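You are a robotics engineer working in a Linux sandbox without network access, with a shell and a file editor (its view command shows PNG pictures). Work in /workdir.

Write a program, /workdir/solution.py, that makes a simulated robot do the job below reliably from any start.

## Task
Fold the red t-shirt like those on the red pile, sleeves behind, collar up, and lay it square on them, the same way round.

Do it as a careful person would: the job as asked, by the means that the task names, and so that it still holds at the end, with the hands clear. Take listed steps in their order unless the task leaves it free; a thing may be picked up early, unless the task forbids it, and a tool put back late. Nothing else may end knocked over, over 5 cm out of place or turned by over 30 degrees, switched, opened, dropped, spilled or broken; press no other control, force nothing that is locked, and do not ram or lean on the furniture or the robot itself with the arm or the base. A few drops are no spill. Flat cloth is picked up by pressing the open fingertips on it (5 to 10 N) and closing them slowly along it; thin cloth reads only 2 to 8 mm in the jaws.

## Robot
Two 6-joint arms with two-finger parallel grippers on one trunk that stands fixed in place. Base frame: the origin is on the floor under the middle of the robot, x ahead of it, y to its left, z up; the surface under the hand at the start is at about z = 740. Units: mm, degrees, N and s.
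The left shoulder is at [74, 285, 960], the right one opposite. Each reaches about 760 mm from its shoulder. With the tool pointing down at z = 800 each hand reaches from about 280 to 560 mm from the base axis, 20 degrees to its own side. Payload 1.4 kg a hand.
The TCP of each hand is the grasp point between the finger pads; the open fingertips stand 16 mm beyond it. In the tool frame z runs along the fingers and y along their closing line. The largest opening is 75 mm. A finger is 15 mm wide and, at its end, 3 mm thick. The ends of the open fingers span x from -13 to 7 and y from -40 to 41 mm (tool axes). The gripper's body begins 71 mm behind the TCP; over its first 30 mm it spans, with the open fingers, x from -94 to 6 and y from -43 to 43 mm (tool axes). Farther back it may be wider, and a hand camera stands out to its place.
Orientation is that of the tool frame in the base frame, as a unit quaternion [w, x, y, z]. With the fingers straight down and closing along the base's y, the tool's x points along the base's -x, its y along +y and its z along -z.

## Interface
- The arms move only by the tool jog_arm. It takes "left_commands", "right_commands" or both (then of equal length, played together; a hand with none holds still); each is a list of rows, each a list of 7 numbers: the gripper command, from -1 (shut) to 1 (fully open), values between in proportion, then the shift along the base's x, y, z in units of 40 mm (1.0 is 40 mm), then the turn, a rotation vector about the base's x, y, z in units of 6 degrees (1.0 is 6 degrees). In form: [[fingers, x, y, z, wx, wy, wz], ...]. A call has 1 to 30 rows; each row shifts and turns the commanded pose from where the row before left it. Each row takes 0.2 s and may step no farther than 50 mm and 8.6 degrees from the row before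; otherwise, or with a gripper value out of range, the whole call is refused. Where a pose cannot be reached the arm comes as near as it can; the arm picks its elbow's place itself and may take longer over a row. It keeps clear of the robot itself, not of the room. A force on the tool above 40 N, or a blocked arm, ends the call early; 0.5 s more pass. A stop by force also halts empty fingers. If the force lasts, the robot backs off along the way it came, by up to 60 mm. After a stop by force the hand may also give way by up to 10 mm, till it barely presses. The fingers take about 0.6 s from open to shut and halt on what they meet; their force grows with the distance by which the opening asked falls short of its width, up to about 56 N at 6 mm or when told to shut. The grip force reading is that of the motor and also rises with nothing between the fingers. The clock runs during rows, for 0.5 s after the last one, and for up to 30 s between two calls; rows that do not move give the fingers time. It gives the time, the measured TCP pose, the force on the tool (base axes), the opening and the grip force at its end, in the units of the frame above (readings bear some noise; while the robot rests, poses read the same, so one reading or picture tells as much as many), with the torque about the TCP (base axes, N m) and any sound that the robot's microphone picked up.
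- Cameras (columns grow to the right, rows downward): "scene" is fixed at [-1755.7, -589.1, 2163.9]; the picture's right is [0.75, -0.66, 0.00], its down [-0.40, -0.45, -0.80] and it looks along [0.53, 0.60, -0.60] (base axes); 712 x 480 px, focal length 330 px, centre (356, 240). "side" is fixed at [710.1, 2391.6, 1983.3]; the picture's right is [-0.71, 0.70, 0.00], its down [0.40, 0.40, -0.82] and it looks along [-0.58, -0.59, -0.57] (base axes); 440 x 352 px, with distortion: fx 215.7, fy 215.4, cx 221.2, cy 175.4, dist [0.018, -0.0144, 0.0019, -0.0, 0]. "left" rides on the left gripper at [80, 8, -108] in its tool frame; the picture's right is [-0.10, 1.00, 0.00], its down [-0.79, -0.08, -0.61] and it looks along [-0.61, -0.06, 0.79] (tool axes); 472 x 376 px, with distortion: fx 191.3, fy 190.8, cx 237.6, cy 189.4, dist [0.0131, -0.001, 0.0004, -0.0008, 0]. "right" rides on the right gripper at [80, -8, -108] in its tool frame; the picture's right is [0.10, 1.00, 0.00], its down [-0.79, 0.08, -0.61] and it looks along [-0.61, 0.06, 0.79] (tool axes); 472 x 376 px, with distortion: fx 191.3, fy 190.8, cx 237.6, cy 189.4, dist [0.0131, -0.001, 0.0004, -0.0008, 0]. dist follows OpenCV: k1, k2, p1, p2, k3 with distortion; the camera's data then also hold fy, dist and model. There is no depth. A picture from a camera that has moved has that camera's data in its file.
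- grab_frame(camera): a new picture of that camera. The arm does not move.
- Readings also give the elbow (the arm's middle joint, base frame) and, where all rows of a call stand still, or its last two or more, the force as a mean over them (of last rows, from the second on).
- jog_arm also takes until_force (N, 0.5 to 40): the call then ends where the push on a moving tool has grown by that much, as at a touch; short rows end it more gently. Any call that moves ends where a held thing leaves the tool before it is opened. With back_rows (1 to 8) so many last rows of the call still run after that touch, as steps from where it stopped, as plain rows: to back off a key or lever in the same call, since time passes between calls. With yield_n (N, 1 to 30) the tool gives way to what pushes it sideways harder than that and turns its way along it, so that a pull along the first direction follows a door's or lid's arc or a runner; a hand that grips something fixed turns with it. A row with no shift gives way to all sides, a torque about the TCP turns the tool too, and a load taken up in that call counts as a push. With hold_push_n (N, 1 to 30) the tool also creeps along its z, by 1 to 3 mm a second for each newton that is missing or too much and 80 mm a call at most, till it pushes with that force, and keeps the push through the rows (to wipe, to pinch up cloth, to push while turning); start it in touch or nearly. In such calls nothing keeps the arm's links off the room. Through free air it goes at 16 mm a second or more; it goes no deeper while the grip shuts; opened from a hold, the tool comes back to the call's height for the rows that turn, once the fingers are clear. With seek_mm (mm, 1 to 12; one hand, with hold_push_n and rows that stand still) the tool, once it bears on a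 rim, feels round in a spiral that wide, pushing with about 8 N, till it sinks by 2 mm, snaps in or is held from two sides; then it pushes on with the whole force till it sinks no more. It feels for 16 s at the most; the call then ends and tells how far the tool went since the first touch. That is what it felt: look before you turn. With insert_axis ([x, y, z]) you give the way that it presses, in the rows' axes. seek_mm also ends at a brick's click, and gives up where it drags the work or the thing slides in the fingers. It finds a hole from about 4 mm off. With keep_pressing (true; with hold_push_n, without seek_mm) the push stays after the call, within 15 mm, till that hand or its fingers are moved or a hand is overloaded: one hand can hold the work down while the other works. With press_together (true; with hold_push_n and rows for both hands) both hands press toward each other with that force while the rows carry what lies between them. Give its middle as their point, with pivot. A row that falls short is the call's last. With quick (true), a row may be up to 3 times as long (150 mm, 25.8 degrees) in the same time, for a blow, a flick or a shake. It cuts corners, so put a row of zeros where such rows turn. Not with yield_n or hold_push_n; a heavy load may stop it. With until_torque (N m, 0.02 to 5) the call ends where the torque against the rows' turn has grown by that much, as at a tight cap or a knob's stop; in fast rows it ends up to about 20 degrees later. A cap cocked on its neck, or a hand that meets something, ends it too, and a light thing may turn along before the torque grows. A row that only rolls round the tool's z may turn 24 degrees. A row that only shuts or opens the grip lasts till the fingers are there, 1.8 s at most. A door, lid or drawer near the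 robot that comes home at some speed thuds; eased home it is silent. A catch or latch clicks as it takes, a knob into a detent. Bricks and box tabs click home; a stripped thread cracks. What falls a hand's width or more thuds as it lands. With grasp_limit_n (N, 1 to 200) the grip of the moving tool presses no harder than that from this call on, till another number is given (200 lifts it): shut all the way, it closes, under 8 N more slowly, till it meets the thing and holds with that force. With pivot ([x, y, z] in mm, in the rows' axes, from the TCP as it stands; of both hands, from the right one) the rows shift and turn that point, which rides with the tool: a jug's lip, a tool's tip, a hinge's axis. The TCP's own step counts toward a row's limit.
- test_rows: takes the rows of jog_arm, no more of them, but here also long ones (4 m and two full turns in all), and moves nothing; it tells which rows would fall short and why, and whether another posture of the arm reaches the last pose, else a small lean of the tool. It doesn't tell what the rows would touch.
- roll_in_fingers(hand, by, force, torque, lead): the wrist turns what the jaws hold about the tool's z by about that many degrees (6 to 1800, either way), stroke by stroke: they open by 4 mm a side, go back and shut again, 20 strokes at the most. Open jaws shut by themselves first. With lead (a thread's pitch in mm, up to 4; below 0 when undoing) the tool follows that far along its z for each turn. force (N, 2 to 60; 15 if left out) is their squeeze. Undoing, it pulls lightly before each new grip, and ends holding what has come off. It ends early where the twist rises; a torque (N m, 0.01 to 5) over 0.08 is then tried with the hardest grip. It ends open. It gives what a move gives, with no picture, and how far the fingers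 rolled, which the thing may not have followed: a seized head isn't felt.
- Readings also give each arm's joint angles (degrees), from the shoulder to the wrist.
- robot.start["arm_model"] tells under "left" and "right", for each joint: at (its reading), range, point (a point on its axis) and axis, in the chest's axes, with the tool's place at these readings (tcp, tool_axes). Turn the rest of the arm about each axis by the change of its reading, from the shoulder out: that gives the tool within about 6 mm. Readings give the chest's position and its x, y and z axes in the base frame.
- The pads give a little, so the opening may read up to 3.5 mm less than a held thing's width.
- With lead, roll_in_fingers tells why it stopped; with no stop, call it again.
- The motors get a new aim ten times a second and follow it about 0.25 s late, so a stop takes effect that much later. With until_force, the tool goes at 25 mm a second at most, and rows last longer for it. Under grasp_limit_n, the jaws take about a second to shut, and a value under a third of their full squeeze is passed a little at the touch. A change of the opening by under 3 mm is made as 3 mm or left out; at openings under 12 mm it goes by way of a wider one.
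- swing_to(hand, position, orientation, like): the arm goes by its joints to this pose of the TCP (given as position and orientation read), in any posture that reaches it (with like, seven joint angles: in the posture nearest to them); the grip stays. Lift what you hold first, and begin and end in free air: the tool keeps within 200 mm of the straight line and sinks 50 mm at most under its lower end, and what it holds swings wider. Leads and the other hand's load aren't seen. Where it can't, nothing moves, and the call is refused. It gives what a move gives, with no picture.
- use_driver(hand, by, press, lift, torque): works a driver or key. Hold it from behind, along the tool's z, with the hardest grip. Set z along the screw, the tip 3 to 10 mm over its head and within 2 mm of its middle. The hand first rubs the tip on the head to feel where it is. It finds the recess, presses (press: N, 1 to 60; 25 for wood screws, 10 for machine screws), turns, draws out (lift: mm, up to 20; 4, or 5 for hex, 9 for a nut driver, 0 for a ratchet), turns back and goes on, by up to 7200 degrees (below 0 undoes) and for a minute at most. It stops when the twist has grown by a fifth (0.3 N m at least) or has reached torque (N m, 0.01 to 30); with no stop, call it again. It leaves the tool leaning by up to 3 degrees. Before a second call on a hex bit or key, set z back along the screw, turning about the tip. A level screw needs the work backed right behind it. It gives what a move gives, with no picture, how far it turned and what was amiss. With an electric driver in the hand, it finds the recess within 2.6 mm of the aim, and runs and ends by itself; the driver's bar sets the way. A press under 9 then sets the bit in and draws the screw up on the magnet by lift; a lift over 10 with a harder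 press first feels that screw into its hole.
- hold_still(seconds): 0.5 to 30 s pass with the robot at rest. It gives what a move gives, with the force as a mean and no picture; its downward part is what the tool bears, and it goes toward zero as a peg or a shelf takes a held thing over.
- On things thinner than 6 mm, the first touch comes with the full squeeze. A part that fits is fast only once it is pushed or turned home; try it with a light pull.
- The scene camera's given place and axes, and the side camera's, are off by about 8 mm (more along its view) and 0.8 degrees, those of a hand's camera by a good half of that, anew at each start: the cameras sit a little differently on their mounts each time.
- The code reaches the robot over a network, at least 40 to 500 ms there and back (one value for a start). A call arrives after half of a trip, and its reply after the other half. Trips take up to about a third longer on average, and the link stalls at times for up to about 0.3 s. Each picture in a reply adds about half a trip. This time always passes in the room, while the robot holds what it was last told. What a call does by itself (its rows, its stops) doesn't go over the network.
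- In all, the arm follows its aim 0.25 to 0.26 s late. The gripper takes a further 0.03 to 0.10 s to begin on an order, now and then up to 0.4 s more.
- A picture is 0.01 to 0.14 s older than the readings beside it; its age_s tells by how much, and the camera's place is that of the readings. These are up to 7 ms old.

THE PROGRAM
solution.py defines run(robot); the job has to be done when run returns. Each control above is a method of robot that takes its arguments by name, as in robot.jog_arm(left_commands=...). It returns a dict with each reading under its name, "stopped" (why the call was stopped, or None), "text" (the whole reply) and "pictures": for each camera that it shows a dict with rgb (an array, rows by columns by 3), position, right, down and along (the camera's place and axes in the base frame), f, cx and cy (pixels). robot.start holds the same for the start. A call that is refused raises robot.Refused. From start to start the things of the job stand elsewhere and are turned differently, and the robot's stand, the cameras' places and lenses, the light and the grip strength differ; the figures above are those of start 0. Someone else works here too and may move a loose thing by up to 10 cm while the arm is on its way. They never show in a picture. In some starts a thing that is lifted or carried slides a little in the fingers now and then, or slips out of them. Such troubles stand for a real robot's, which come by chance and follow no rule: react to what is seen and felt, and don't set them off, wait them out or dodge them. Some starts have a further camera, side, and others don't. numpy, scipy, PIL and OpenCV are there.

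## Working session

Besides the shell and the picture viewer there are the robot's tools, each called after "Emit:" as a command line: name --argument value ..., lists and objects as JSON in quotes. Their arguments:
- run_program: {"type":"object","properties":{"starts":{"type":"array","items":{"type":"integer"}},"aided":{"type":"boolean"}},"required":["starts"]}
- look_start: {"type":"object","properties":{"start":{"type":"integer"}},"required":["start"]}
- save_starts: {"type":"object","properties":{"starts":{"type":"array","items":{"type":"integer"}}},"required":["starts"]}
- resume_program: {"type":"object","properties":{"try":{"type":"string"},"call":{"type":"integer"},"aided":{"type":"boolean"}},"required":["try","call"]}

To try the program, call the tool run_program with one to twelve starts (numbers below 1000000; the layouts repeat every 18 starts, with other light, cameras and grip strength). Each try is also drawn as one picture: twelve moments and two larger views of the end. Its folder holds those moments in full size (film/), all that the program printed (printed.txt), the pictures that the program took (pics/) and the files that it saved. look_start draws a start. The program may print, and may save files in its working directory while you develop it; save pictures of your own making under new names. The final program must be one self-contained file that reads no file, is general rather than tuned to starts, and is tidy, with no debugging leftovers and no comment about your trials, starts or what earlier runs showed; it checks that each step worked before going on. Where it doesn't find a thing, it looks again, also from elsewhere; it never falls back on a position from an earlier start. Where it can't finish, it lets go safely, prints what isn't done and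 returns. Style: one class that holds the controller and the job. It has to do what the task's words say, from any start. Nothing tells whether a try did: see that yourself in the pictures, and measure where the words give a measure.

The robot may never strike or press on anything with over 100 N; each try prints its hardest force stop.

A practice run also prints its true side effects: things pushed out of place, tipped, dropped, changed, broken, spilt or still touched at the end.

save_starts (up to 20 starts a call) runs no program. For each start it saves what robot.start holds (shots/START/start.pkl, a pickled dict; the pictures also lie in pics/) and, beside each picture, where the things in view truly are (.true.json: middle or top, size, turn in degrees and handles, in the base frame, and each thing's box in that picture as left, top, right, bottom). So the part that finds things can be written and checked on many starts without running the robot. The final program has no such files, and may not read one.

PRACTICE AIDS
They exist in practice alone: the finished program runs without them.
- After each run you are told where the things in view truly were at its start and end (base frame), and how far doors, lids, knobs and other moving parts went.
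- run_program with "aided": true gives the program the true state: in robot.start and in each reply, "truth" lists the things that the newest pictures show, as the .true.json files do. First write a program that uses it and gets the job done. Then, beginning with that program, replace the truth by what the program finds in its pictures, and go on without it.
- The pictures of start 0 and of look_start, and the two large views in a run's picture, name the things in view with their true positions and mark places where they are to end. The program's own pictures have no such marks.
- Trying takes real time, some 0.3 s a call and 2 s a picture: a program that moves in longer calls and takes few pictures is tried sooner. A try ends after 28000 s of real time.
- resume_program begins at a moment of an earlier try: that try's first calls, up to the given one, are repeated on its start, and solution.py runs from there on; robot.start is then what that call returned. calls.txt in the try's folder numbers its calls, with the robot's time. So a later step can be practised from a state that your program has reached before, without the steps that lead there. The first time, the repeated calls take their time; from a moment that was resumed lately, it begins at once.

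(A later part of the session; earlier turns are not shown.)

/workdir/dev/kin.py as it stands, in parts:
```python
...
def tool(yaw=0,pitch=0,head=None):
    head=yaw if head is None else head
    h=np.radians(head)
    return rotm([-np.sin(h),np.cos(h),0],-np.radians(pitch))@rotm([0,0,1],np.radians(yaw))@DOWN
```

```bash
cd /workdir; cat > dev/ctl.py <<'EOF'
import time,pickle,os
np.set_printoptions(precision=1,suppress=True,linewidth=160)
def quat2R(q): return Rot.from_quat([q[1],q[2],q[3],q[0]]).as_matrix()
H=('left','right'); A=np.array; Z=A([0,0,1.])
BASE={'left':np.array([60,300.]),'right':np.array([60,-300.])}
def head(h,p): return np.degrees(np.arctan2(p[1]-BASE[h][1],p[0]-BASE[h][0]))
def need(h,p):
    r=np.hypot(*(A(p[:2])-BASE[h])); z=p[2]
    tab={756:[490,550,610,670,720,750,755,755],900:[450,520,590,650,710,750,770,770],1000:[350,460,540,610,680,735,770,770],1100:[-200,150,460,540,620,690,740,760],1200:[-600,-300,0,420,530,620,690,730],1300:[-900,-600,-300,0,330,490,600,660],1400:[-1200,-900,-600,-300,0,200,440,540],1500:[-1500,-1200,-900,-600,-300,0,100,330]}
    zs=sorted(tab); rr=[np.interp(z,zs,[tab[k][i] for k in zs]) for i in range(8)]
    return float(np.interp(r+25,rr,[0,15,30,45,60,75,90,105]))
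def auto(h,p,yaw=None,pitch=0):
    hd=head(h,p); return tool(hd if yaw is None else yaw,max(pitch,need(h,p)),hd)
class C:
    def __init__(s,robot):
        s.r=robot; s.last=robot.start; s.log=[]
        if 'left_position' not in s.last: s.last=robot.hold_still(seconds=0.5)
        s.g={h:(1 if s.last[h+'_gripper_width']>20 else -1) for h in H}
        s.cmd={h:s.pose(h) for h in H}
    def pose(s,h): return np.array(s.last[h+'_position']),quat2R(s.last[h+'_orientation'])
    def jog(s,tag='',**kw):
        t0=time.time(); s.last=s.r.jog_arm(**kw); L=s.last
        print(tag,'rt',round(time.time()-t0,1),'t',L['time'],L['stopped'] or '',*[f"{h[0]} {A(L[h+'_position'])} e{s.pose(h)[0]-s.cmd[h][0]} F{A(L[h+'_force'])} w{L[h+'_gripper_width']} g{L[h+'_grasp_force']}" for h in H if h+'_commands' in kw],flush=True)
    def path(s,pts,step=45,turn=8,**opt):
        hs=[h for h in H if any(h in t for t in pts)]; rows={h:[] for h in hs}
        for t in pts:
            n=t.get('n',1);d={}
            for h in hs:
                p,R,*g=t.get(h,s.cmd[h]); p0,R0=s.cmd[h]; p=np.array(p,float)
                R=R0 if R is None else auto(h,p,R) if np.isscalar(R) else R
                dp=p-p0; dr=np.degrees(Rot.from_matrix(R@R0.T).as_rotvec()); s.cmd[h]=(p,R)
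                d[h]=(dp,dr,s.g[h],g[0] if g else s.g[h]); s.g[h]=d[h][3]
                n=max(n,int(np.ceil(max(np.linalg.norm(dp)/t.get('step',step),np.linalg.norm(dr)/turn)-1e-6)))
            for h,(dp,dr,g0,g1) in d.items(): rows[h]+=[[float(np.clip(g0+(g1-g0)*(i+1)/n,-1,1)),*(dp/n/40+[0,0,1e-3*(-1)**i]),*(dr/n/6)] for i in range(n)]
        N=len(rows[h])
        for k in range(0,N,30): s.jog('go',**{h+'_commands':rows[h][k:k+30] for h in rows},**opt)
    def go(s,step=45,turn=8,**t): s.path([t],step,turn)
    def pinch(s,w=45,press=14,z=740,look=False,**t):
        g=w/37.5-1; T={}
        for h,(p,R) in t.items():
            p=A([p[0],p[1],z],float); R=auto(h,p+16*Z,R) if np.isscalar(R) else R
            T[h]=(p-16*R[:,2],R)
        s.path([{h:(p+70*Z,R,g) for h,(p,R) in T.items()}])
        if look: s.grab(*T)
        s.path([{h:(p+8*Z,R) for h,(p,R) in T.items()}|{'step':35},{h:(p-press*Z,R) for h,(p,R) in T.items()}|{'n':2},{'n':1},{h:(p-press*Z,R,-1) for h,(p,R) in T.items()}|{'n':6},{'n':2}])
    def release(s,*hs,up=80,w=30):
        s.path([{h:(*s.cmd[h],w/37.5-1) for h in hs},{'n':2},{h:(s.cmd[h][0]+up*Z,auto(h,s.cmd[h][0]+up*Z) if 0 else None) for h in hs}])
    def grab(s,*cs):
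        for c in cs: r=s.r.grab_frame(camera=c)
        for t in r.get('truth',[]):
            if t['name']=='red t-shirt': s.T=t; print('   truth',t['own_corners'],t['neck'],t['lies_open'],t['top_z'],t['corners'],flush=True)
            else: s.P=t if t['centre'][2]>760 else getattr(s,'P',None)
        return r
    def survey(s):
        s.go(left=([270,220,1060],tool(0,15),1),right=([270,-120,1060],tool(0,15),1)); s.grab('left','right')
        s.go(left=([450,270,1030],tool(0,22),1),right=([450,-170,1030],tool(0,22),1)); s.grab('left','right','scene')
def hang(c):
    c.grab('scene'); k=A(c.T['own_corners']); ax=k[0]-A(c.T['centre']); ax[2]=0; ax/=np.linalg.norm(ax)
    a=k[0]-22*ax+[-8,0,0]; b=k[1]+[-15,5,0]
    c.pinch(left=(a,70),right=(b,head('right',b)),w=50)
    c.path([dict(left=(a+[0,-20,150],40),right=(b+[-40,-40,150],30)),dict(left=([420,230,1050],0),right=([420,-130,1050],0)),dict(left=([400,230,1430],tool(0,100)),right=([400,-175,1430],tool(0,100)))])
    c.grab('scene','side')
def bar(c,cen,ang,w=405,yaw=None):
    u=A([-np.sin(np.radians(ang)),np.cos(np.radians(ang)),0]); cen=A(cen,float); o={}
    for h,sg in zip(H,(1,-1)):
        p=cen+sg*u*w/2; o[h]=(p,auto(h,p,yaw))
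    return o
EOF
cat > dev/e.py <<'EOF'
def run(robot):
    c=C(robot); y=round(c.last['left_position'][1])
    if y==29:
        c.go(right=([480,-740,850],auto('right',[480,-740,756],0),-1))
        r=c.grab('right','scene'); print(r['truth'])
        c.go(right=([480,-740,760],None)); c.go(step=10,right=([480,-670,760],None)); r=c.grab('right','scene'); print(r['truth'])
        c.go(right=([480,-740,850],None))
        c.pinch(right=([500,-500],0),z=779); c.go(right=(c.cmd['right'][0]+60*Z,None)); r=c.grab('right','scene'); print(r['truth'])
        return
    hang(c)
    if y==138:
        c.path([bar(c,[470,0,1330],-15),bar(c,[480,-50,1150],-45),bar(c,[450,0,1000],-70),bar(c,[430,150,880],-85),bar(c,[430,370,790],-90)])
    elif y==152:
        c.path([bar(c,[230,30,1420],0),bar(c,[330,30,1250],0),bar(c,[500,30,1050],0),bar(c,[690,30,830],0)])
    else:
        c.path([bar(c,[330,150,1350],-20),bar(c,[380,250,1200],-60),bar(c,[420,200,1000],-80),bar(c,[430,50,880],-85),bar(c,[440,-130,790],-85)])
    c.grab('scene')
    c.release(*H); c.survey()
EOF
cat dev/kin.py dev/ctl.py dev/e.py > solution.py
```

```text
(no output)
```

Emit:
run_program --starts '[0,3,12,8]' --aided true

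```text
start 0: the program ran to its end; ended at 14 s after 13 calls; force stops 0; side effects: none; picture: runs/005_start0/film.png
truly, at the start (base frame, mm): red t-shirt middle [386.0, -118.0, 756.0], its own corners (two of the hem, then the upper outer ends) [[383.0, 272.0, 743.0], [523.0, -69.0, 742.0], [523.0, -199.0, 741.0], [453.0, -269.0, 741.0]], the middle of its top edge [242.0, -311.0, 746.0], 33% lying open; folded red t-shirt middle [495.0, -555.0, 769.0], turned -88.0 degrees; folded red t-shirt middle [500.0, -550.0, 749.0], turned -90.0 degrees
truly, at the end (base frame, mm): red t-shirt middle [386.0, -118.0, 756.0], its own corners (two of the hem, then the upper outer ends) [[383.0, 272.0, 743.0], [523.0, -69.0, 742.0], [523.0, -199.0, 741.0], [453.0, -269.0, 741.0]], the middle of its top edge [242.0, -311.0, 746.0], 33% lying open; folded red t-shirt middle [500.0, -529.0, 769.0], turned -90.0 degrees; folded red t-shirt middle [501.0, -548.0, 749.0], turned -91.0 degrees
w': -88.0, 'tilt': 0, 'foot_top_z': [760.0, 779.0]}, {'name': 'folded red t-shirt', 'centre': [500.0, -550.0, 749.0], 'size': [286.0, 372.0, 20.0], 'yaw': -90.0, 'tilt': 0, 'foot_top_z': [736.0, 762.0]}]
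go rt 1.0 t 4.3  r [ 480.1 -741.2  764.6] e[ 0.1 -1.2  4.6] F[-0.3  0.6  1.7] w0.0 g43.0
go rt 4.1 t 6.3  r [ 480.2 -682.8  767.5] e[  0.2 -12.8   7.5] F[ 1.7 -3.6 -0.9] w0.0 g42.9
   truth [[383.0, 272.0, 743.0], [523.0, -69.0, 742.0], [523.0, -199.0, 741.0], [453.0, -269.0, 741.0]] [242.0, -311.0, 746.0] 0.33 799.0 [[520.0, -264.0, 755.0], [393.0, 279.0, 747.0], [342.0, 268.0, 753.0], [250.0, -356.0, 755.0]]
[{'name': 'red t-shirt', 'centre': [386.0, -118.0, 756.0], 'corners': [[520.0, -264.0, 755.0], [393.0, 279.0, 747.0], [342.0, 268.0, 753.0], [250.0, -356.0, 755.0]], 'top_z': 799.0, 'own_corners': [[383.0, 272.0, 743.0], [523.0, -69.0, 742.0], [523.0, -199.0, 741.0], [453.0, -269.0, 741.0]], 'lies_open': 0.33, 'neck': [242.0, -311.0, 746.0]}, {'name': 'folded red t-shirt', 'centre': [501.0, -545.0, 749.0], 'size': [286.0, 372.0, 20.0], 'yaw': -91.0, 'tilt': 0, 'foot_top_z': [736.0, 762.0]}, {'name': 'folded red t-shirt', 'centre': [500.0, -526.0, 769.0], 'size': [286.0, 372.0, 20.0], 'yaw': -90.0, 'tilt': 0, 'foot_top_z': [758.0, 779.0]}]
go rt 2.2 t 7.6  r [ 480.2 -740.5  858.2] e[ 0.2 -0.5  8.2] F[-5.6  7.  -0.6] w0.0 g42.8
go rt 2.2 t 9.6  r [ 498.9 -500.   869.1] e[ 0.7 -0.8  4.2] F[ 8.2 -2.3  0.2] w44.8 g0.1
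go rt 6.5 t 13.1  r [ 500.9 -495.5  793.4] e[ 2.7  3.7 12.5] F[0.3 0.5 2.7] w0.0 g42.6
go rt 3.1 t 14.1  r [ 497.4 -495.6  833.8] e[-0.8  3.6 -7.1] F[-3.4  1.8 -0.9] w0.0 g43.0
   truth [[383.0, 272.0, 743.0], [523.0, -69.0, 742.0], [523.0, -199.0, 741.0], [453.0, -269.0, 741.0]] [242.0, -311.0, 746.0] 0.33 799.0 [[520.0, -264.0, 755.0], [393.0, 279.0, 747.0], [342.0, 268.0, 753.0], [250.0, -356.0, 755.0]]
[{'name': 'red t-shirt', 'centre': [386.0, -118.0, 756.0], 'corners': [[520.0, -264.0, 755.0], [393.0, 279.0, 747.0], [342.0, 268.0, 753.0], [250.0, -356.0, 755.0]], 'top_z': 799.0, 'own_corners': [[383.0, 272.0, 743.0], [523.0, -69.0, 742.0], [523.0, -199.0, 741.0], [453.0, -269.0, 741.0]], 'lies_open': 0.33, 'neck': [242.0, -311.0, 746.0]}, {'name': 'folded red t-shirt', 'centre': [500.0, -529.0, 769.0], 'size': [286.0, 372.0, 20.0], 'yaw': -90.0, 'tilt': 0, 'foot_top_z': [760.0, 779.0]}, {'name': 'folded red t-shirt', 'centre': [501.0, -548.0, 749.0], 'size': [286.0, 372.0, 20.0], 'yaw': -91.0, 'tilt': 0, 'foot_top_z': [736.0, 762.0]}]

start 3: the program ran to its end; ended at 26 s after 16 calls; force stops 0; side effects: none; picture: runs/005_start3/film.png
truly, at the start (base frame, mm): red t-shirt middle [391.0, 7.0, 756.0], its own corners (two of the hem, then the upper outer ends) [[357.0, 395.0, 743.0], [524.0, 67.0, 742.0], [534.0, -62.0, 741.0], [470.0, -138.0, 741.0]], the middle of its top edge [263.0, -197.0, 746.0], 32% lying open; folded red t-shirt middle [464.0, -454.0, 769.0], turned -88.0 degrees; folded red t-shirt middle [470.0, -449.0, 749.0], turned -91.0 degrees
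truly, at the end (base frame, mm): red t-shirt middle [456.0, 21.0, 761.0], its own corners (two of the hem, then the upper outer ends) [[628.0, 102.0, 746.0], [265.0, 65.0, 767.0], [385.0, -207.0, 741.0], [583.0, 172.0, 741.0]], the middle of its top edge [357.0, 42.0, 742.0], 30% lying open; folded red t-shirt middle [464.0, -454.0, 769.0], turned -88.0 degrees; folded red t-shirt middle [470.0, -449.0, 749.0], turned -91.0 degrees
   truth [[357.0, 395.0, 743.0], [524.0, 67.0, 742.0], [534.0, -62.0, 741.0], [470.0, -138.0, 741.0]] [263.0, -197.0, 746.0] 0.32 799.0 [[536.0, -128.0, 755.0], [367.0, 403.0, 747.0], [316.0, 389.0, 753.0], [274.0, -241.0, 755.0]]
go rt 2.7 t 2.5  l [351.5 373.6 826.8] e[0.6 0.5 0.8] F[-2.6 -1.8  0.1] w49.9 g0.1 r [504.1  65.  826.2] e[ 1.2 -2.   2.3] F[-6.6 -5.8 -0.7] w49.9 g0.0
go rt 108.1 t 11.5  l [349.9 372.2 756.4] e[-1.  -0.9 14.4] F[-1.8  0.7 13.5] w4.0 g58.4 r [512.   76.5 763.7] e[ 9.1  9.5 23.8] F[0.3 1.1 4.7] w2.6 g25.4
go rt 52.2 t 16.1  l [ 401.7  228.  1424. ] e[ 1.7 -2.  -6. ] F[-0.9  0.3 -5.6] w4.0 g58.0 r [ 404.3 -169.2 1422.1] e[ 4.3  5.8 -7.9] F[-1.1 -1.7 -4.3] w2.4 g25.7
   truth [[399.0, 224.0, 1447.0], [428.0, -167.0, 1425.0], [394.0, -157.0, 853.0], [482.0, 269.0, 907.0]] [418.0, 81.0, 770.0] 0.1 1460.0 [[464.0, -190.0, 854.0], [473.0, 290.0, 920.0], [412.0, 285.0, 853.0], [373.0, -178.0, 1004.0]]
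go rt 41.5 t 20.9  l [631.1 131.8 920.8] e[  -1.4 -238.2  130.8] F[-1.9  1.3  1. ] w4.0 g58.5 r [245.2  38.2 936.6] e[  17.7 -331.8  146.6] F[1.2 1.5 0.6] w2.4 g25.4
   truth [[647.0, 129.0, 929.0], [257.0, 33.0, 913.0], [385.0, -207.0, 741.0], [583.0, 172.0, 741.0]] [355.0, 45.0, 745.0] 0.29 941.0 [[422.0, -212.0, 748.0], [659.0, 126.0, 929.0], [477.0, 218.0, 751.0], [233.0, -1.0, 864.0]]
go rt 20.9 t 23.0  l [634.6 132.8 943.4] e[   2.1 -237.2   73.4] F[-2.7  1.1  0.3] w29.9 g0.1 r [242.9  36.1 939.2] e[  15.4 -333.9   69.2] F[-2.7 -5.4 -1.8] w30.4 g0.1
go rt 5.0 t 24.4  l [514.2  84.7 999.3] e[ 244.2 -135.3  -60.7] F[-3.9  2.1 -1.7] w44.9 g0.1 r [ 255.8 -102.3  988.1] e[-14.2  17.7 -71.9] F[ 0.2  0.8 -1. ] w45.3 g0.0
   truth [[628.0, 102.0, 746.0], [265.0, 65.0, 767.0], [385.0, -207.0, 741.0], [583.0, 172.0, 741.0]] [357.0, 42.0, 742.0] 0.3 811.0 [[322.0, -211.0, 746.0], [640.0, 99.0, 745.0], [532.0, 220.0, 751.0], [236.0, 74.0, 750.0]]
go rt 1.3 t 26.0  l [642.6 123.  984.3] e[ 192.6 -147.   -45.7] F[-2.2 -0.2  0.5] w74.8 g0.0 r [ 367.5 -135.4  972.7] e[-82.5  34.6 -57.3] F[-1.  -1.1 -0.1] w75.0 g0.1
   truth [[628.0, 102.0, 746.0], [265.0, 65.0, 767.0], [385.0, -207.0, 741.0], [583.0, 172.0, 741.0]] [357.0, 42.0, 742.0] 0.3 811.0 [[322.0, -211.0, 746.0], [640.0, 99.0, 745.0], [532.0, 220.0, 751.0], [236.0, 74.0, 750.0]]

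start 12: the program ran to its end; ended at 24 s after 16 calls; force stops 0; side effects: none; picture: runs/005_start12/film.png
truly, at the start (base frame, mm): red t-shirt middle [399.0, -39.0, 756.0], its own corners (two of the hem, then the upper outer ends) [[419.0, 350.0, 743.0], [539.0, 2.0, 742.0], [531.0, -127.0, 741.0], [457.0, -194.0, 741.0]], the middle of its top edge [244.0, -224.0, 746.0], 33% lying open; folded red t-shirt middle [423.0, -475.0, 769.0], turned -85.0 degrees; folded red t-shirt middle [426.0, -466.0, 749.0], turned -87.0 degrees
truly, at the end (base frame, mm): red t-shirt middle [332.0, 54.0, 763.0], its own corners (two of the hem, then the upper outer ends) [[432.0, 230.0, 750.0], [405.0, -139.0, 742.0], [272.0, -211.0, 741.0], [331.0, 197.0, 741.0]], the middle of its top edge [260.0, 37.0, 742.0], 24% lying open
   truth [[419.0, 350.0, 743.0], [539.0, 2.0, 742.0], [531.0, -127.0, 741.0], [457.0, -194.0, 741.0]] [244.0, -224.0, 746.0] 0.33 799.0 [[524.0, -192.0, 755.0], [429.0, 357.0, 747.0], [377.0, 349.0, 753.0], [249.0, -269.0, 755.0]]
go rt 3.0 t 3.2  l [407.9 327.1 827.6] e[-2.  -0.9  1.6] F[ 2.6  0.9 -0.6] w50.2 g0.0 r [518.3   2.5 826.3] e[-0.5 -1.1  1.6] F[-0.6 -0.2 -0.3] w50.0 g0.0
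go rt 44.5 t 8.2  l [407.9 325.3 757.5] e[-2.  -2.7 15.5] F[-1.1  0.9  9. ] w4.6 g32.2 r [527.6  12.4 760.5] e[ 8.8  8.8 19.8] F[-1.7 -1.   4.7] w3.2 g47.2
go rt 54.1 t 13.1  l [ 401.5  226.6 1423.6] e[ 1.5 -3.4 -6.4] F[-0.7  1.3 -6.3] w4.4 g31.8 r [ 404.5 -168.4 1420.6] e[ 4.5  6.6 -9.4] F[-2.2 -0.4 -5.7] w3.2 g46.7
   truth [[416.0, 225.0, 1428.0], [419.0, -166.0, 1428.0], [383.0, -201.0, 852.0], [438.0, 179.0, 869.0]] [404.0, 38.0, 756.0] 0.1 1439.0 [[360.0, -190.0, 867.0], [455.0, -226.0, 850.0], [453.0, 214.0, 868.0], [364.0, 233.0, 831.0]]
go rt 17.6 t 15.9  l [ 305.6  228.9 1417.9] e[-384.4   -3.6  587.9] F[ 0.6 -0.2 -2.4] w4.4 g32.1 r [ 295.  -172.  1417.4] e[-395.     0.5  587.4] F[ 1.3 -2.  -2. ] w3.2 g46.9
   truth [[321.0, 225.0, 1423.0], [310.0, -164.0, 1422.0], [254.0, -200.0, 846.0], [331.0, 246.0, 863.0]] [278.0, 39.0, 750.0] 0.13 1434.0 [[328.0, -213.0, 840.0], [329.0, 270.0, 875.0], [257.0, 252.0, 824.0], [229.0, -196.0, 862.0]]
go rt 30.1 t 18.2  l [ 306.1  229.3 1417.2] e[-383.9   -3.2  507.2] F[-0.2 -1.5 -0.4] w30.4 g0.1 r [ 293.6 -173.  1420.6] e[-396.4   -0.5  510.6] F[-0.5 -0.6 -0.2] w30.3 g0.0
go rt 9.0 t 19.9  l [ 301.8  231.2 1424.4] e[ 31.8  11.2 364.4] F[-0.4  0.1 -0.3] w34.5 g0.1 r [ 292.6 -173.  1420.6] e[ 22.6 -53.  360.6] F[ 1.3 -0.7 -0.1] w34.2 g0.2
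   truth [[432.0, 230.0, 750.0], [405.0, -139.0, 742.0], [272.0, -211.0, 741.0], [331.0, 197.0, 741.0]] [260.0, 37.0, 742.0] 0.24 817.0 [[418.0, -139.0, 754.0], [452.0, 259.0, 754.0], [259.0, 238.0, 749.0], [245.0, -220.0, 750.0]]
go rt 1.7 t 22.7  l [ 479.8  280.5 1391. ] e[ 29.8  10.5 361. ] F[-0.8  0.4 -3.2] w74.5 g0.1 r [ 473.1 -223.6 1392.1] e[ 23.1 -53.6 362.1] F[-0.9  0.3 -0.3] w75.0 g0.0
   truth [[432.0, 230.0, 750.0], [405.0, -139.0, 742.0], [272.0, -211.0, 741.0], [331.0, 197.0, 741.0]] [260.0, 37.0, 742.0] 0.24 817.0 [[418.0, -139.0, 754.0], [452.0, 259.0, 754.0], [259.0, 238.0, 749.0], [245.0, -220.0, 750.0]]

start 8: the program ran to its end; ended at 28 s after 16 calls; force stops 0; side effects: none; picture: runs/005_start8/film.png
truly, at the start (base frame, mm): red t-shirt middle [425.0, 5.0, 756.0], its own corners (two of the hem, then the upper outer ends) [[377.0, 392.0, 743.0], [556.0, 69.0, 742.0], [570.0, -59.0, 741.0], [509.0, -137.0, 741.0]], the middle of its top edge [304.0, -204.0, 746.0], 32% lying open; folded red t-shirt middle [406.0, -487.0, 769.0], turned -83.0 degrees; folded red t-shirt middle [409.0, -476.0, 749.0], turned -85.0 degrees
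truly, at the end (base frame, mm): red t-shirt middle [396.0, 197.0, 758.0], its own corners (two of the hem, then the upper outer ends) [[695.0, 214.0, 752.0], [290.0, 213.0, 775.0], [200.0, 13.0, 741.0], [435.0, 369.0, 741.0]], the middle of its top edge [365.0, 99.0, 742.0], 31% lying open
   truth [[377.0, 392.0, 743.0], [556.0, 69.0, 742.0], [570.0, -59.0, 741.0], [509.0, -137.0, 741.0]] [304.0, -204.0, 746.0] 0.32 799.0 [[575.0, -124.0, 755.0], [386.0, 400.0, 747.0], [336.0, 384.0, 753.0], [317.0, -247.0, 755.0]]
go rt 2.9 t 2.7  l [370.4 370.3 827.3] e[-1.3  0.1  1.3] F[-3.5 -1.9 -0.8] w50.0 g0.1 r [534.   65.7 824.3] e[ 0.4 -2.5  1.4] F[-9.4 -6.6  0.2] w50.0 g0.1
go rt 105.6 t 11.8  l [370.2 368.7 756.5] e[-1.5 -1.5 14.5] F[-0.7  1.2  9.8] w6.5 g12.5 r [544.7  78.6 761. ] e[11.1 10.4 22.1] F[-0.2 -0.5  3.7] w1.8 g51.0
go rt 53.1 t 16.5  l [ 402.6  227.9 1421.3] e[ 2.6 -2.1 -8.7] F[-0.5  2.  -7.6] w5.8 g7.7 r [ 402.5 -170.3 1422.9] e[ 2.5  4.7 -7.1] F[-2.1 -1.8 -6.6] w1.8 g50.3
   truth [[416.0, 230.0, 1426.0], [424.0, -173.0, 1416.0], [383.0, -177.0, 852.0], [465.0, 271.0, 879.0]] [400.0, 52.0, 756.0] 0.11 1438.0 [[447.0, -208.0, 849.0], [469.0, 272.0, 888.0], [434.0, 283.0, 889.0], [362.0, -175.0, 1002.0]]
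go rt 37.9 t 21.4  l [ 605.3  255.8 1029.8] e[-36.4 368.2 239.8] F[-2.6  0.7  0. ] w5.8 g7.8 r [ 219.6  161.3 1042.5] e[-18.7 308.9 252.5] F[1.7 4.7 2.2] w1.8 g50.4
   truth [[623.0, 260.0, 1027.0], [233.0, 164.0, 1015.0], [201.0, 11.0, 741.0], [435.0, 369.0, 741.0]] [364.0, 99.0, 742.0] 0.26 1040.0 [[224.0, -34.0, 766.0], [635.0, 262.0, 1030.0], [427.0, 396.0, 750.0], [176.0, 181.0, 747.0]]
go rt 20.9 t 23.8  l [ 608.9  256.2 1087.3] e[-32.8 368.6 217.3] F[-2.4  0.1 -0.8] w29.9 g0.0 r [ 217.9  158.9 1086. ] e[-20.4 306.5 216. ] F[0.  0.7 0.4] w29.9 g0.1
go rt 1.3 t 25.1  l [ 591.1  268.2 1079.1] e[321.1  48.2  19.1] F[ 1.6 -0.4 -1.5] w33.8 g0.0 r [ 217.1  159.1 1085.1] e[-52.9 279.1  25.1] F[-0.1  0.4 -0.6] w33.8 g0.0
   truth [[695.0, 214.0, 752.0], [290.0, 213.0, 775.0], [200.0, 13.0, 741.0], [435.0, 369.0, 741.0]] [365.0, 99.0, 742.0] 0.31 803.0 [[224.0, -33.0, 765.0], [711.0, 210.0, 744.0], [441.0, 394.0, 746.0], [185.0, 172.0, 758.0]]
go rt 1.5 t 27.0  l [ 595.1  269.3 1077.5] e[145.1  -0.7  47.5] F[ 1.3  0.3 -2.5] w74.9 g0.0 r [ 253.3  150.1 1077.8] e[-196.7  320.1   47.8] F[0.3 2.8 1. ] w74.9 g0.1
   truth [[695.0, 214.0, 752.0], [290.0, 213.0, 775.0], [200.0, 13.0, 741.0], [435.0, 369.0, 741.0]] [365.0, 99.0, 742.0] 0.31 803.0 [[224.0, -33.0, 765.0], [711.0, 210.0, 744.0], [441.0, 394.0, 746.0], [185.0, 172.0, 758.0]]
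```

```bash
cd /workdir; ls -l --time-style=full-iso runs/*/solution.py runs/*/printed.txt
```

```text
-rw-r--r-- 1 agent agent 1802 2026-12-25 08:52:27.756668297 +0000 runs/002_start0/printed.txt
-rw-r--r-- 1 agent agent 3346 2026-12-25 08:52:09.007144861 +0000 runs/002_start0/solution.py
-rw-r--r-- 1 agent agent 2864 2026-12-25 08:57:55.476668297 +0000 runs/003_start3/printed.txt
-rw-r--r-- 1 agent agent 4800 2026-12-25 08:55:04.263498839 +0000 runs/003_start3/solution.py
-rw-r--r-- 1 agent agent 8195 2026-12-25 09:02:33.096668297 +0000 runs/004_start0/printed.txt
-rw-r--r-- 1 agent agent 5071 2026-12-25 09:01:52.261436456 +0000 runs/004_start0/solution.py
-rw-r--r-- 1 agent agent 3262 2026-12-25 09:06:16.012668297 +0000 runs/005_start0/printed.txt
-rw-r--r-- 1 agent agent 7261 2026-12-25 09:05:44.019269495 +0000 runs/005_start0/solution.py
-rw-r--r-- 1 agent agent 2320 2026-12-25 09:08:49.496668297 +0000 runs/005_start12/printed.txt
-rw-r--r-- 1 agent agent 7261 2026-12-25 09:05:45.771514372 +0000 runs/005_start12/solution.py
-rw-r--r-- 1 agent agent 2283 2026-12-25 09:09:53.428668297 +0000 runs/005_start3/printed.txt
-rw-r--r-- 1 agent agent 7261 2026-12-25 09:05:45.919568385 +0000 runs/005_start3/solution.py
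-rw-r--r-- 1 agent agent 2290 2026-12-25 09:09:47.704668297 +0000 runs/005_start8/printed.txt
-rw-r--r-- 1 agent agent 7261 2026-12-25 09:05:45.465429355 +0000 runs/005_start8/solution.py
```

```bash
cd /workdir; python3 - <<'EOF'
s=open('dev/ctl.py').read()
s=s.replace("    def path(s,pts","""        extra=[l for l in L['text'].split('\\n') if not l.startswith(('time','left_','right_','chest','left joints','right joints'))]
        if extra: print('   NOTE',extra,L['left_joint angles'],L['right_joint angles'],{k:v for k,v in L.items() if not k.startswith(('time','left_','right_','chest','left joints','right joints','text','pictures','truth'))},flush=True)
    def path(s,pts""")
open('dev/ctl.py','w').write(s)
e=open('dev/e.py').read()
e=e.replace("    hang(c)\n","    c.path([dict(left=([420,230,1050],0),right=([420,-130,1050],0)),dict(left=([400,230,1430],tool(0,100)),right=([400,-175,1430],tool(0,100)))])\n").replace("    c.grab('scene')\n    c.release(*H); c.survey()","")
open('dev/e.py','w').write(e)
EOF
cat dev/kin.py dev/ctl.py dev/e.py > solution.py
```

```text
(no output)
```

Emit:
run_program --starts '[3,12,8]' --aided true

```text
start 3: the program ran to its end; ended at 8 s after 2 calls; force stops 0; side effects: none; picture: runs/006_start3/film.png
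truly, at the start (base frame, mm): red t-shirt middle [391.0, 7.0, 756.0], its own corners (two of the hem, then the upper outer ends) [[357.0, 395.0, 743.0], [524.0, 67.0, 742.0], [534.0, -62.0, 741.0], [470.0, -138.0, 741.0]], the middle of its top edge [263.0, -197.0, 746.0], 32% lying open; folded red t-shirt middle [464.0, -454.0, 769.0], turned -88.0 degrees; folded red t-shirt middle [470.0, -449.0, 749.0], turned -91.0 degrees
truly, at the end (base frame, mm): red t-shirt middle [391.0, 7.0, 756.0], its own corners (two of the hem, then the upper outer ends) [[357.0, 395.0, 743.0], [524.0, 67.0, 742.0], [534.0, -62.0, 741.0], [470.0, -138.0, 741.0]], the middle of its top edge [263.0, -197.0, 746.0], 32% lying open
go rt 3.8 t 3.4  l [ 401.   233.3 1427.8] e[ 1.   3.3 -2.2] F[ 0.5  1.1 -3.1] w75.0 g0.1 r [ 399.4 -174.4 1429.1] e[-0.6  0.6 -0.9] F[1.5 1.1 4. ] w75.0 g0.0
go rt 5.0 t 8.0  l [634.2 130.6 925.3] e[   1.7 -239.4  135.3] F[ 2.4 -1.1  0.9] w75.0 g0.1 r [243.5  34.4 937.7] e[  16.  -335.6  147.7] F[-1.4 -3.5 -0.8] w75.0 g0.0
   NOTE ['right hand out of reach, approached as far as the arm can: row 20 (row 20: the arm would meet the other arm; short by 35.0 mm and 3.0 degrees)'] [16.4, 49.5, 0.0, 53.4, 35.7, 90.1, 0.4] [61.0, 31.4, 0.0, 73.6, 71.3, 89.9, 1.7] {'stopped': None, 'right hand out of reach, approached as far as the arm can': 'row 20 (row 20: the arm would meet the other arm; short by 35.0 mm and 3.0 degrees)'}

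start 12: the program ran to its end; ended at 6 s after 2 calls; force stops 0; side effects: none; picture: runs/006_start12/film.png
truly, at the start (base frame, mm): red t-shirt middle [399.0, -39.0, 756.0], its own corners (two of the hem, then the upper outer ends) [[419.0, 350.0, 743.0], [539.0, 2.0, 742.0], [531.0, -127.0, 741.0], [457.0, -194.0, 741.0]], the middle of its top edge [244.0, -224.0, 746.0], 33% lying open; folded red t-shirt middle [423.0, -475.0, 769.0], turned -85.0 degrees; folded red t-shirt middle [426.0, -466.0, 749.0], turned -87.0 degrees
truly, at the end (base frame, mm): red t-shirt middle [399.0, -39.0, 756.0], its own corners (two of the hem, then the upper outer ends) [[419.0, 350.0, 743.0], [539.0, 2.0, 742.0], [531.0, -127.0, 741.0], [457.0, -194.0, 741.0]], the middle of its top edge [244.0, -224.0, 746.0], 33% lying open
go rt 3.9 t 3.8  l [ 400.8  229.7 1427.8] e[ 0.8 -0.3 -2.2] F[-0.3  1.  -1.1] w75.0 g0.0 r [ 400.9 -175.3 1428.3] e[ 0.9 -0.3 -1.7] F[2.3 0.5 5. ] w75.0 g0.0
go rt 2.3 t 5.4  l [ 300.7  233.  1428.1] e[-389.3    0.5  598.1] F[-1.1 -1.   0.8] w75.0 g0.1 r [ 294.  -174.5 1422.7] e[-396.    -2.   592.7] F[ 1.1 -2.  -0.7] w75.0 g0.1
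   NOTE ["left hand out of reach, approached as far as the arm can: row 4 (row 4: the arm can't take that pose from this posture; short by 16.0 mm and 3.0 degrees)", "right hand out of reach, approached as far as the arm can: row 4 (row 4: the arm can't take that pose from this posture; short by 7.0 mm and 2.0 degrees)"] [22.4, -1.8, 0.0, 15.4, 77.4, 100.2, -0.8] [37.5, -0.6, 0.0, 17.0, 75.8, 104.6, -1.2] {'stopped': None, 'left hand out of reach, approached as far as the arm can': "row 4 (row 4: the arm can't take that pose from this posture; short by 16.0 mm and 3.0 degrees)", 'right hand out of reach, approached as far as the arm can': "row 4 (row 4: the arm can't take that pose from this posture; short by 7.0 mm and 2.0 degrees)"}

start 8: the program ran to its end; ended at 8 s after 2 calls; force stops 0; side effects: none; picture: runs/006_start8/film.png
truly, at the start (base frame, mm): red t-shirt middle [425.0, 5.0, 756.0], its own corners (two of the hem, then the upper outer ends) [[377.0, 392.0, 743.0], [556.0, 69.0, 742.0], [570.0, -59.0, 741.0], [509.0, -137.0, 741.0]], the middle of its top edge [304.0, -204.0, 746.0], 32% lying open; folded red t-shirt middle [406.0, -487.0, 769.0], turned -83.0 degrees; folded red t-shirt middle [409.0, -476.0, 749.0], turned -85.0 degrees
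truly, at the end (base frame, mm): red t-shirt middle [425.0, 5.0, 756.0], its own corners (two of the hem, then the upper outer ends) [[377.0, 392.0, 743.0], [556.0, 69.0, 742.0], [570.0, -59.0, 741.0], [509.0, -137.0, 741.0]], the middle of its top edge [304.0, -204.0, 746.0], 32% lying open
go rt 3.5 t 3.4  l [ 399.9  231.2 1427.9] e[-0.1  1.2 -2.1] F[ 0.3 -1.1  2.5] w74.9 g0.1 r [ 399.9 -174.7 1427.3] e[-0.1  0.3 -2.7] F[ 0.  -0.8  2.4] w74.9 g0.1
go rt 4.6 t 7.9  l [ 607.5  256.7 1033. ] e[-34.2 369.1 243. ] F[0.8 0.9 2.1] w74.9 g0.1 r [ 215.7  160.9 1042.9] e[-22.6 308.5 252.9] F[1.4 3.  1.6] w74.9 g0.0
   NOTE ['right hand out of reach, approached as far as the arm can: row 19 (row 19: the arm would meet the other arm; short by 9.0 mm and 1.0 degrees)'] [4.7, 34.9, 0.0, 54.8, 46.8, 90.6, 0.1] [71.4, 31.7, 0.0, 52.2, 64.0, 90.0, 0.0] {'stopped': None, 'right hand out of reach, approached as far as the arm can': 'row 19 (row 19: the arm would meet the other arm; short by 9.0 mm and 1.0 degrees)'}
```

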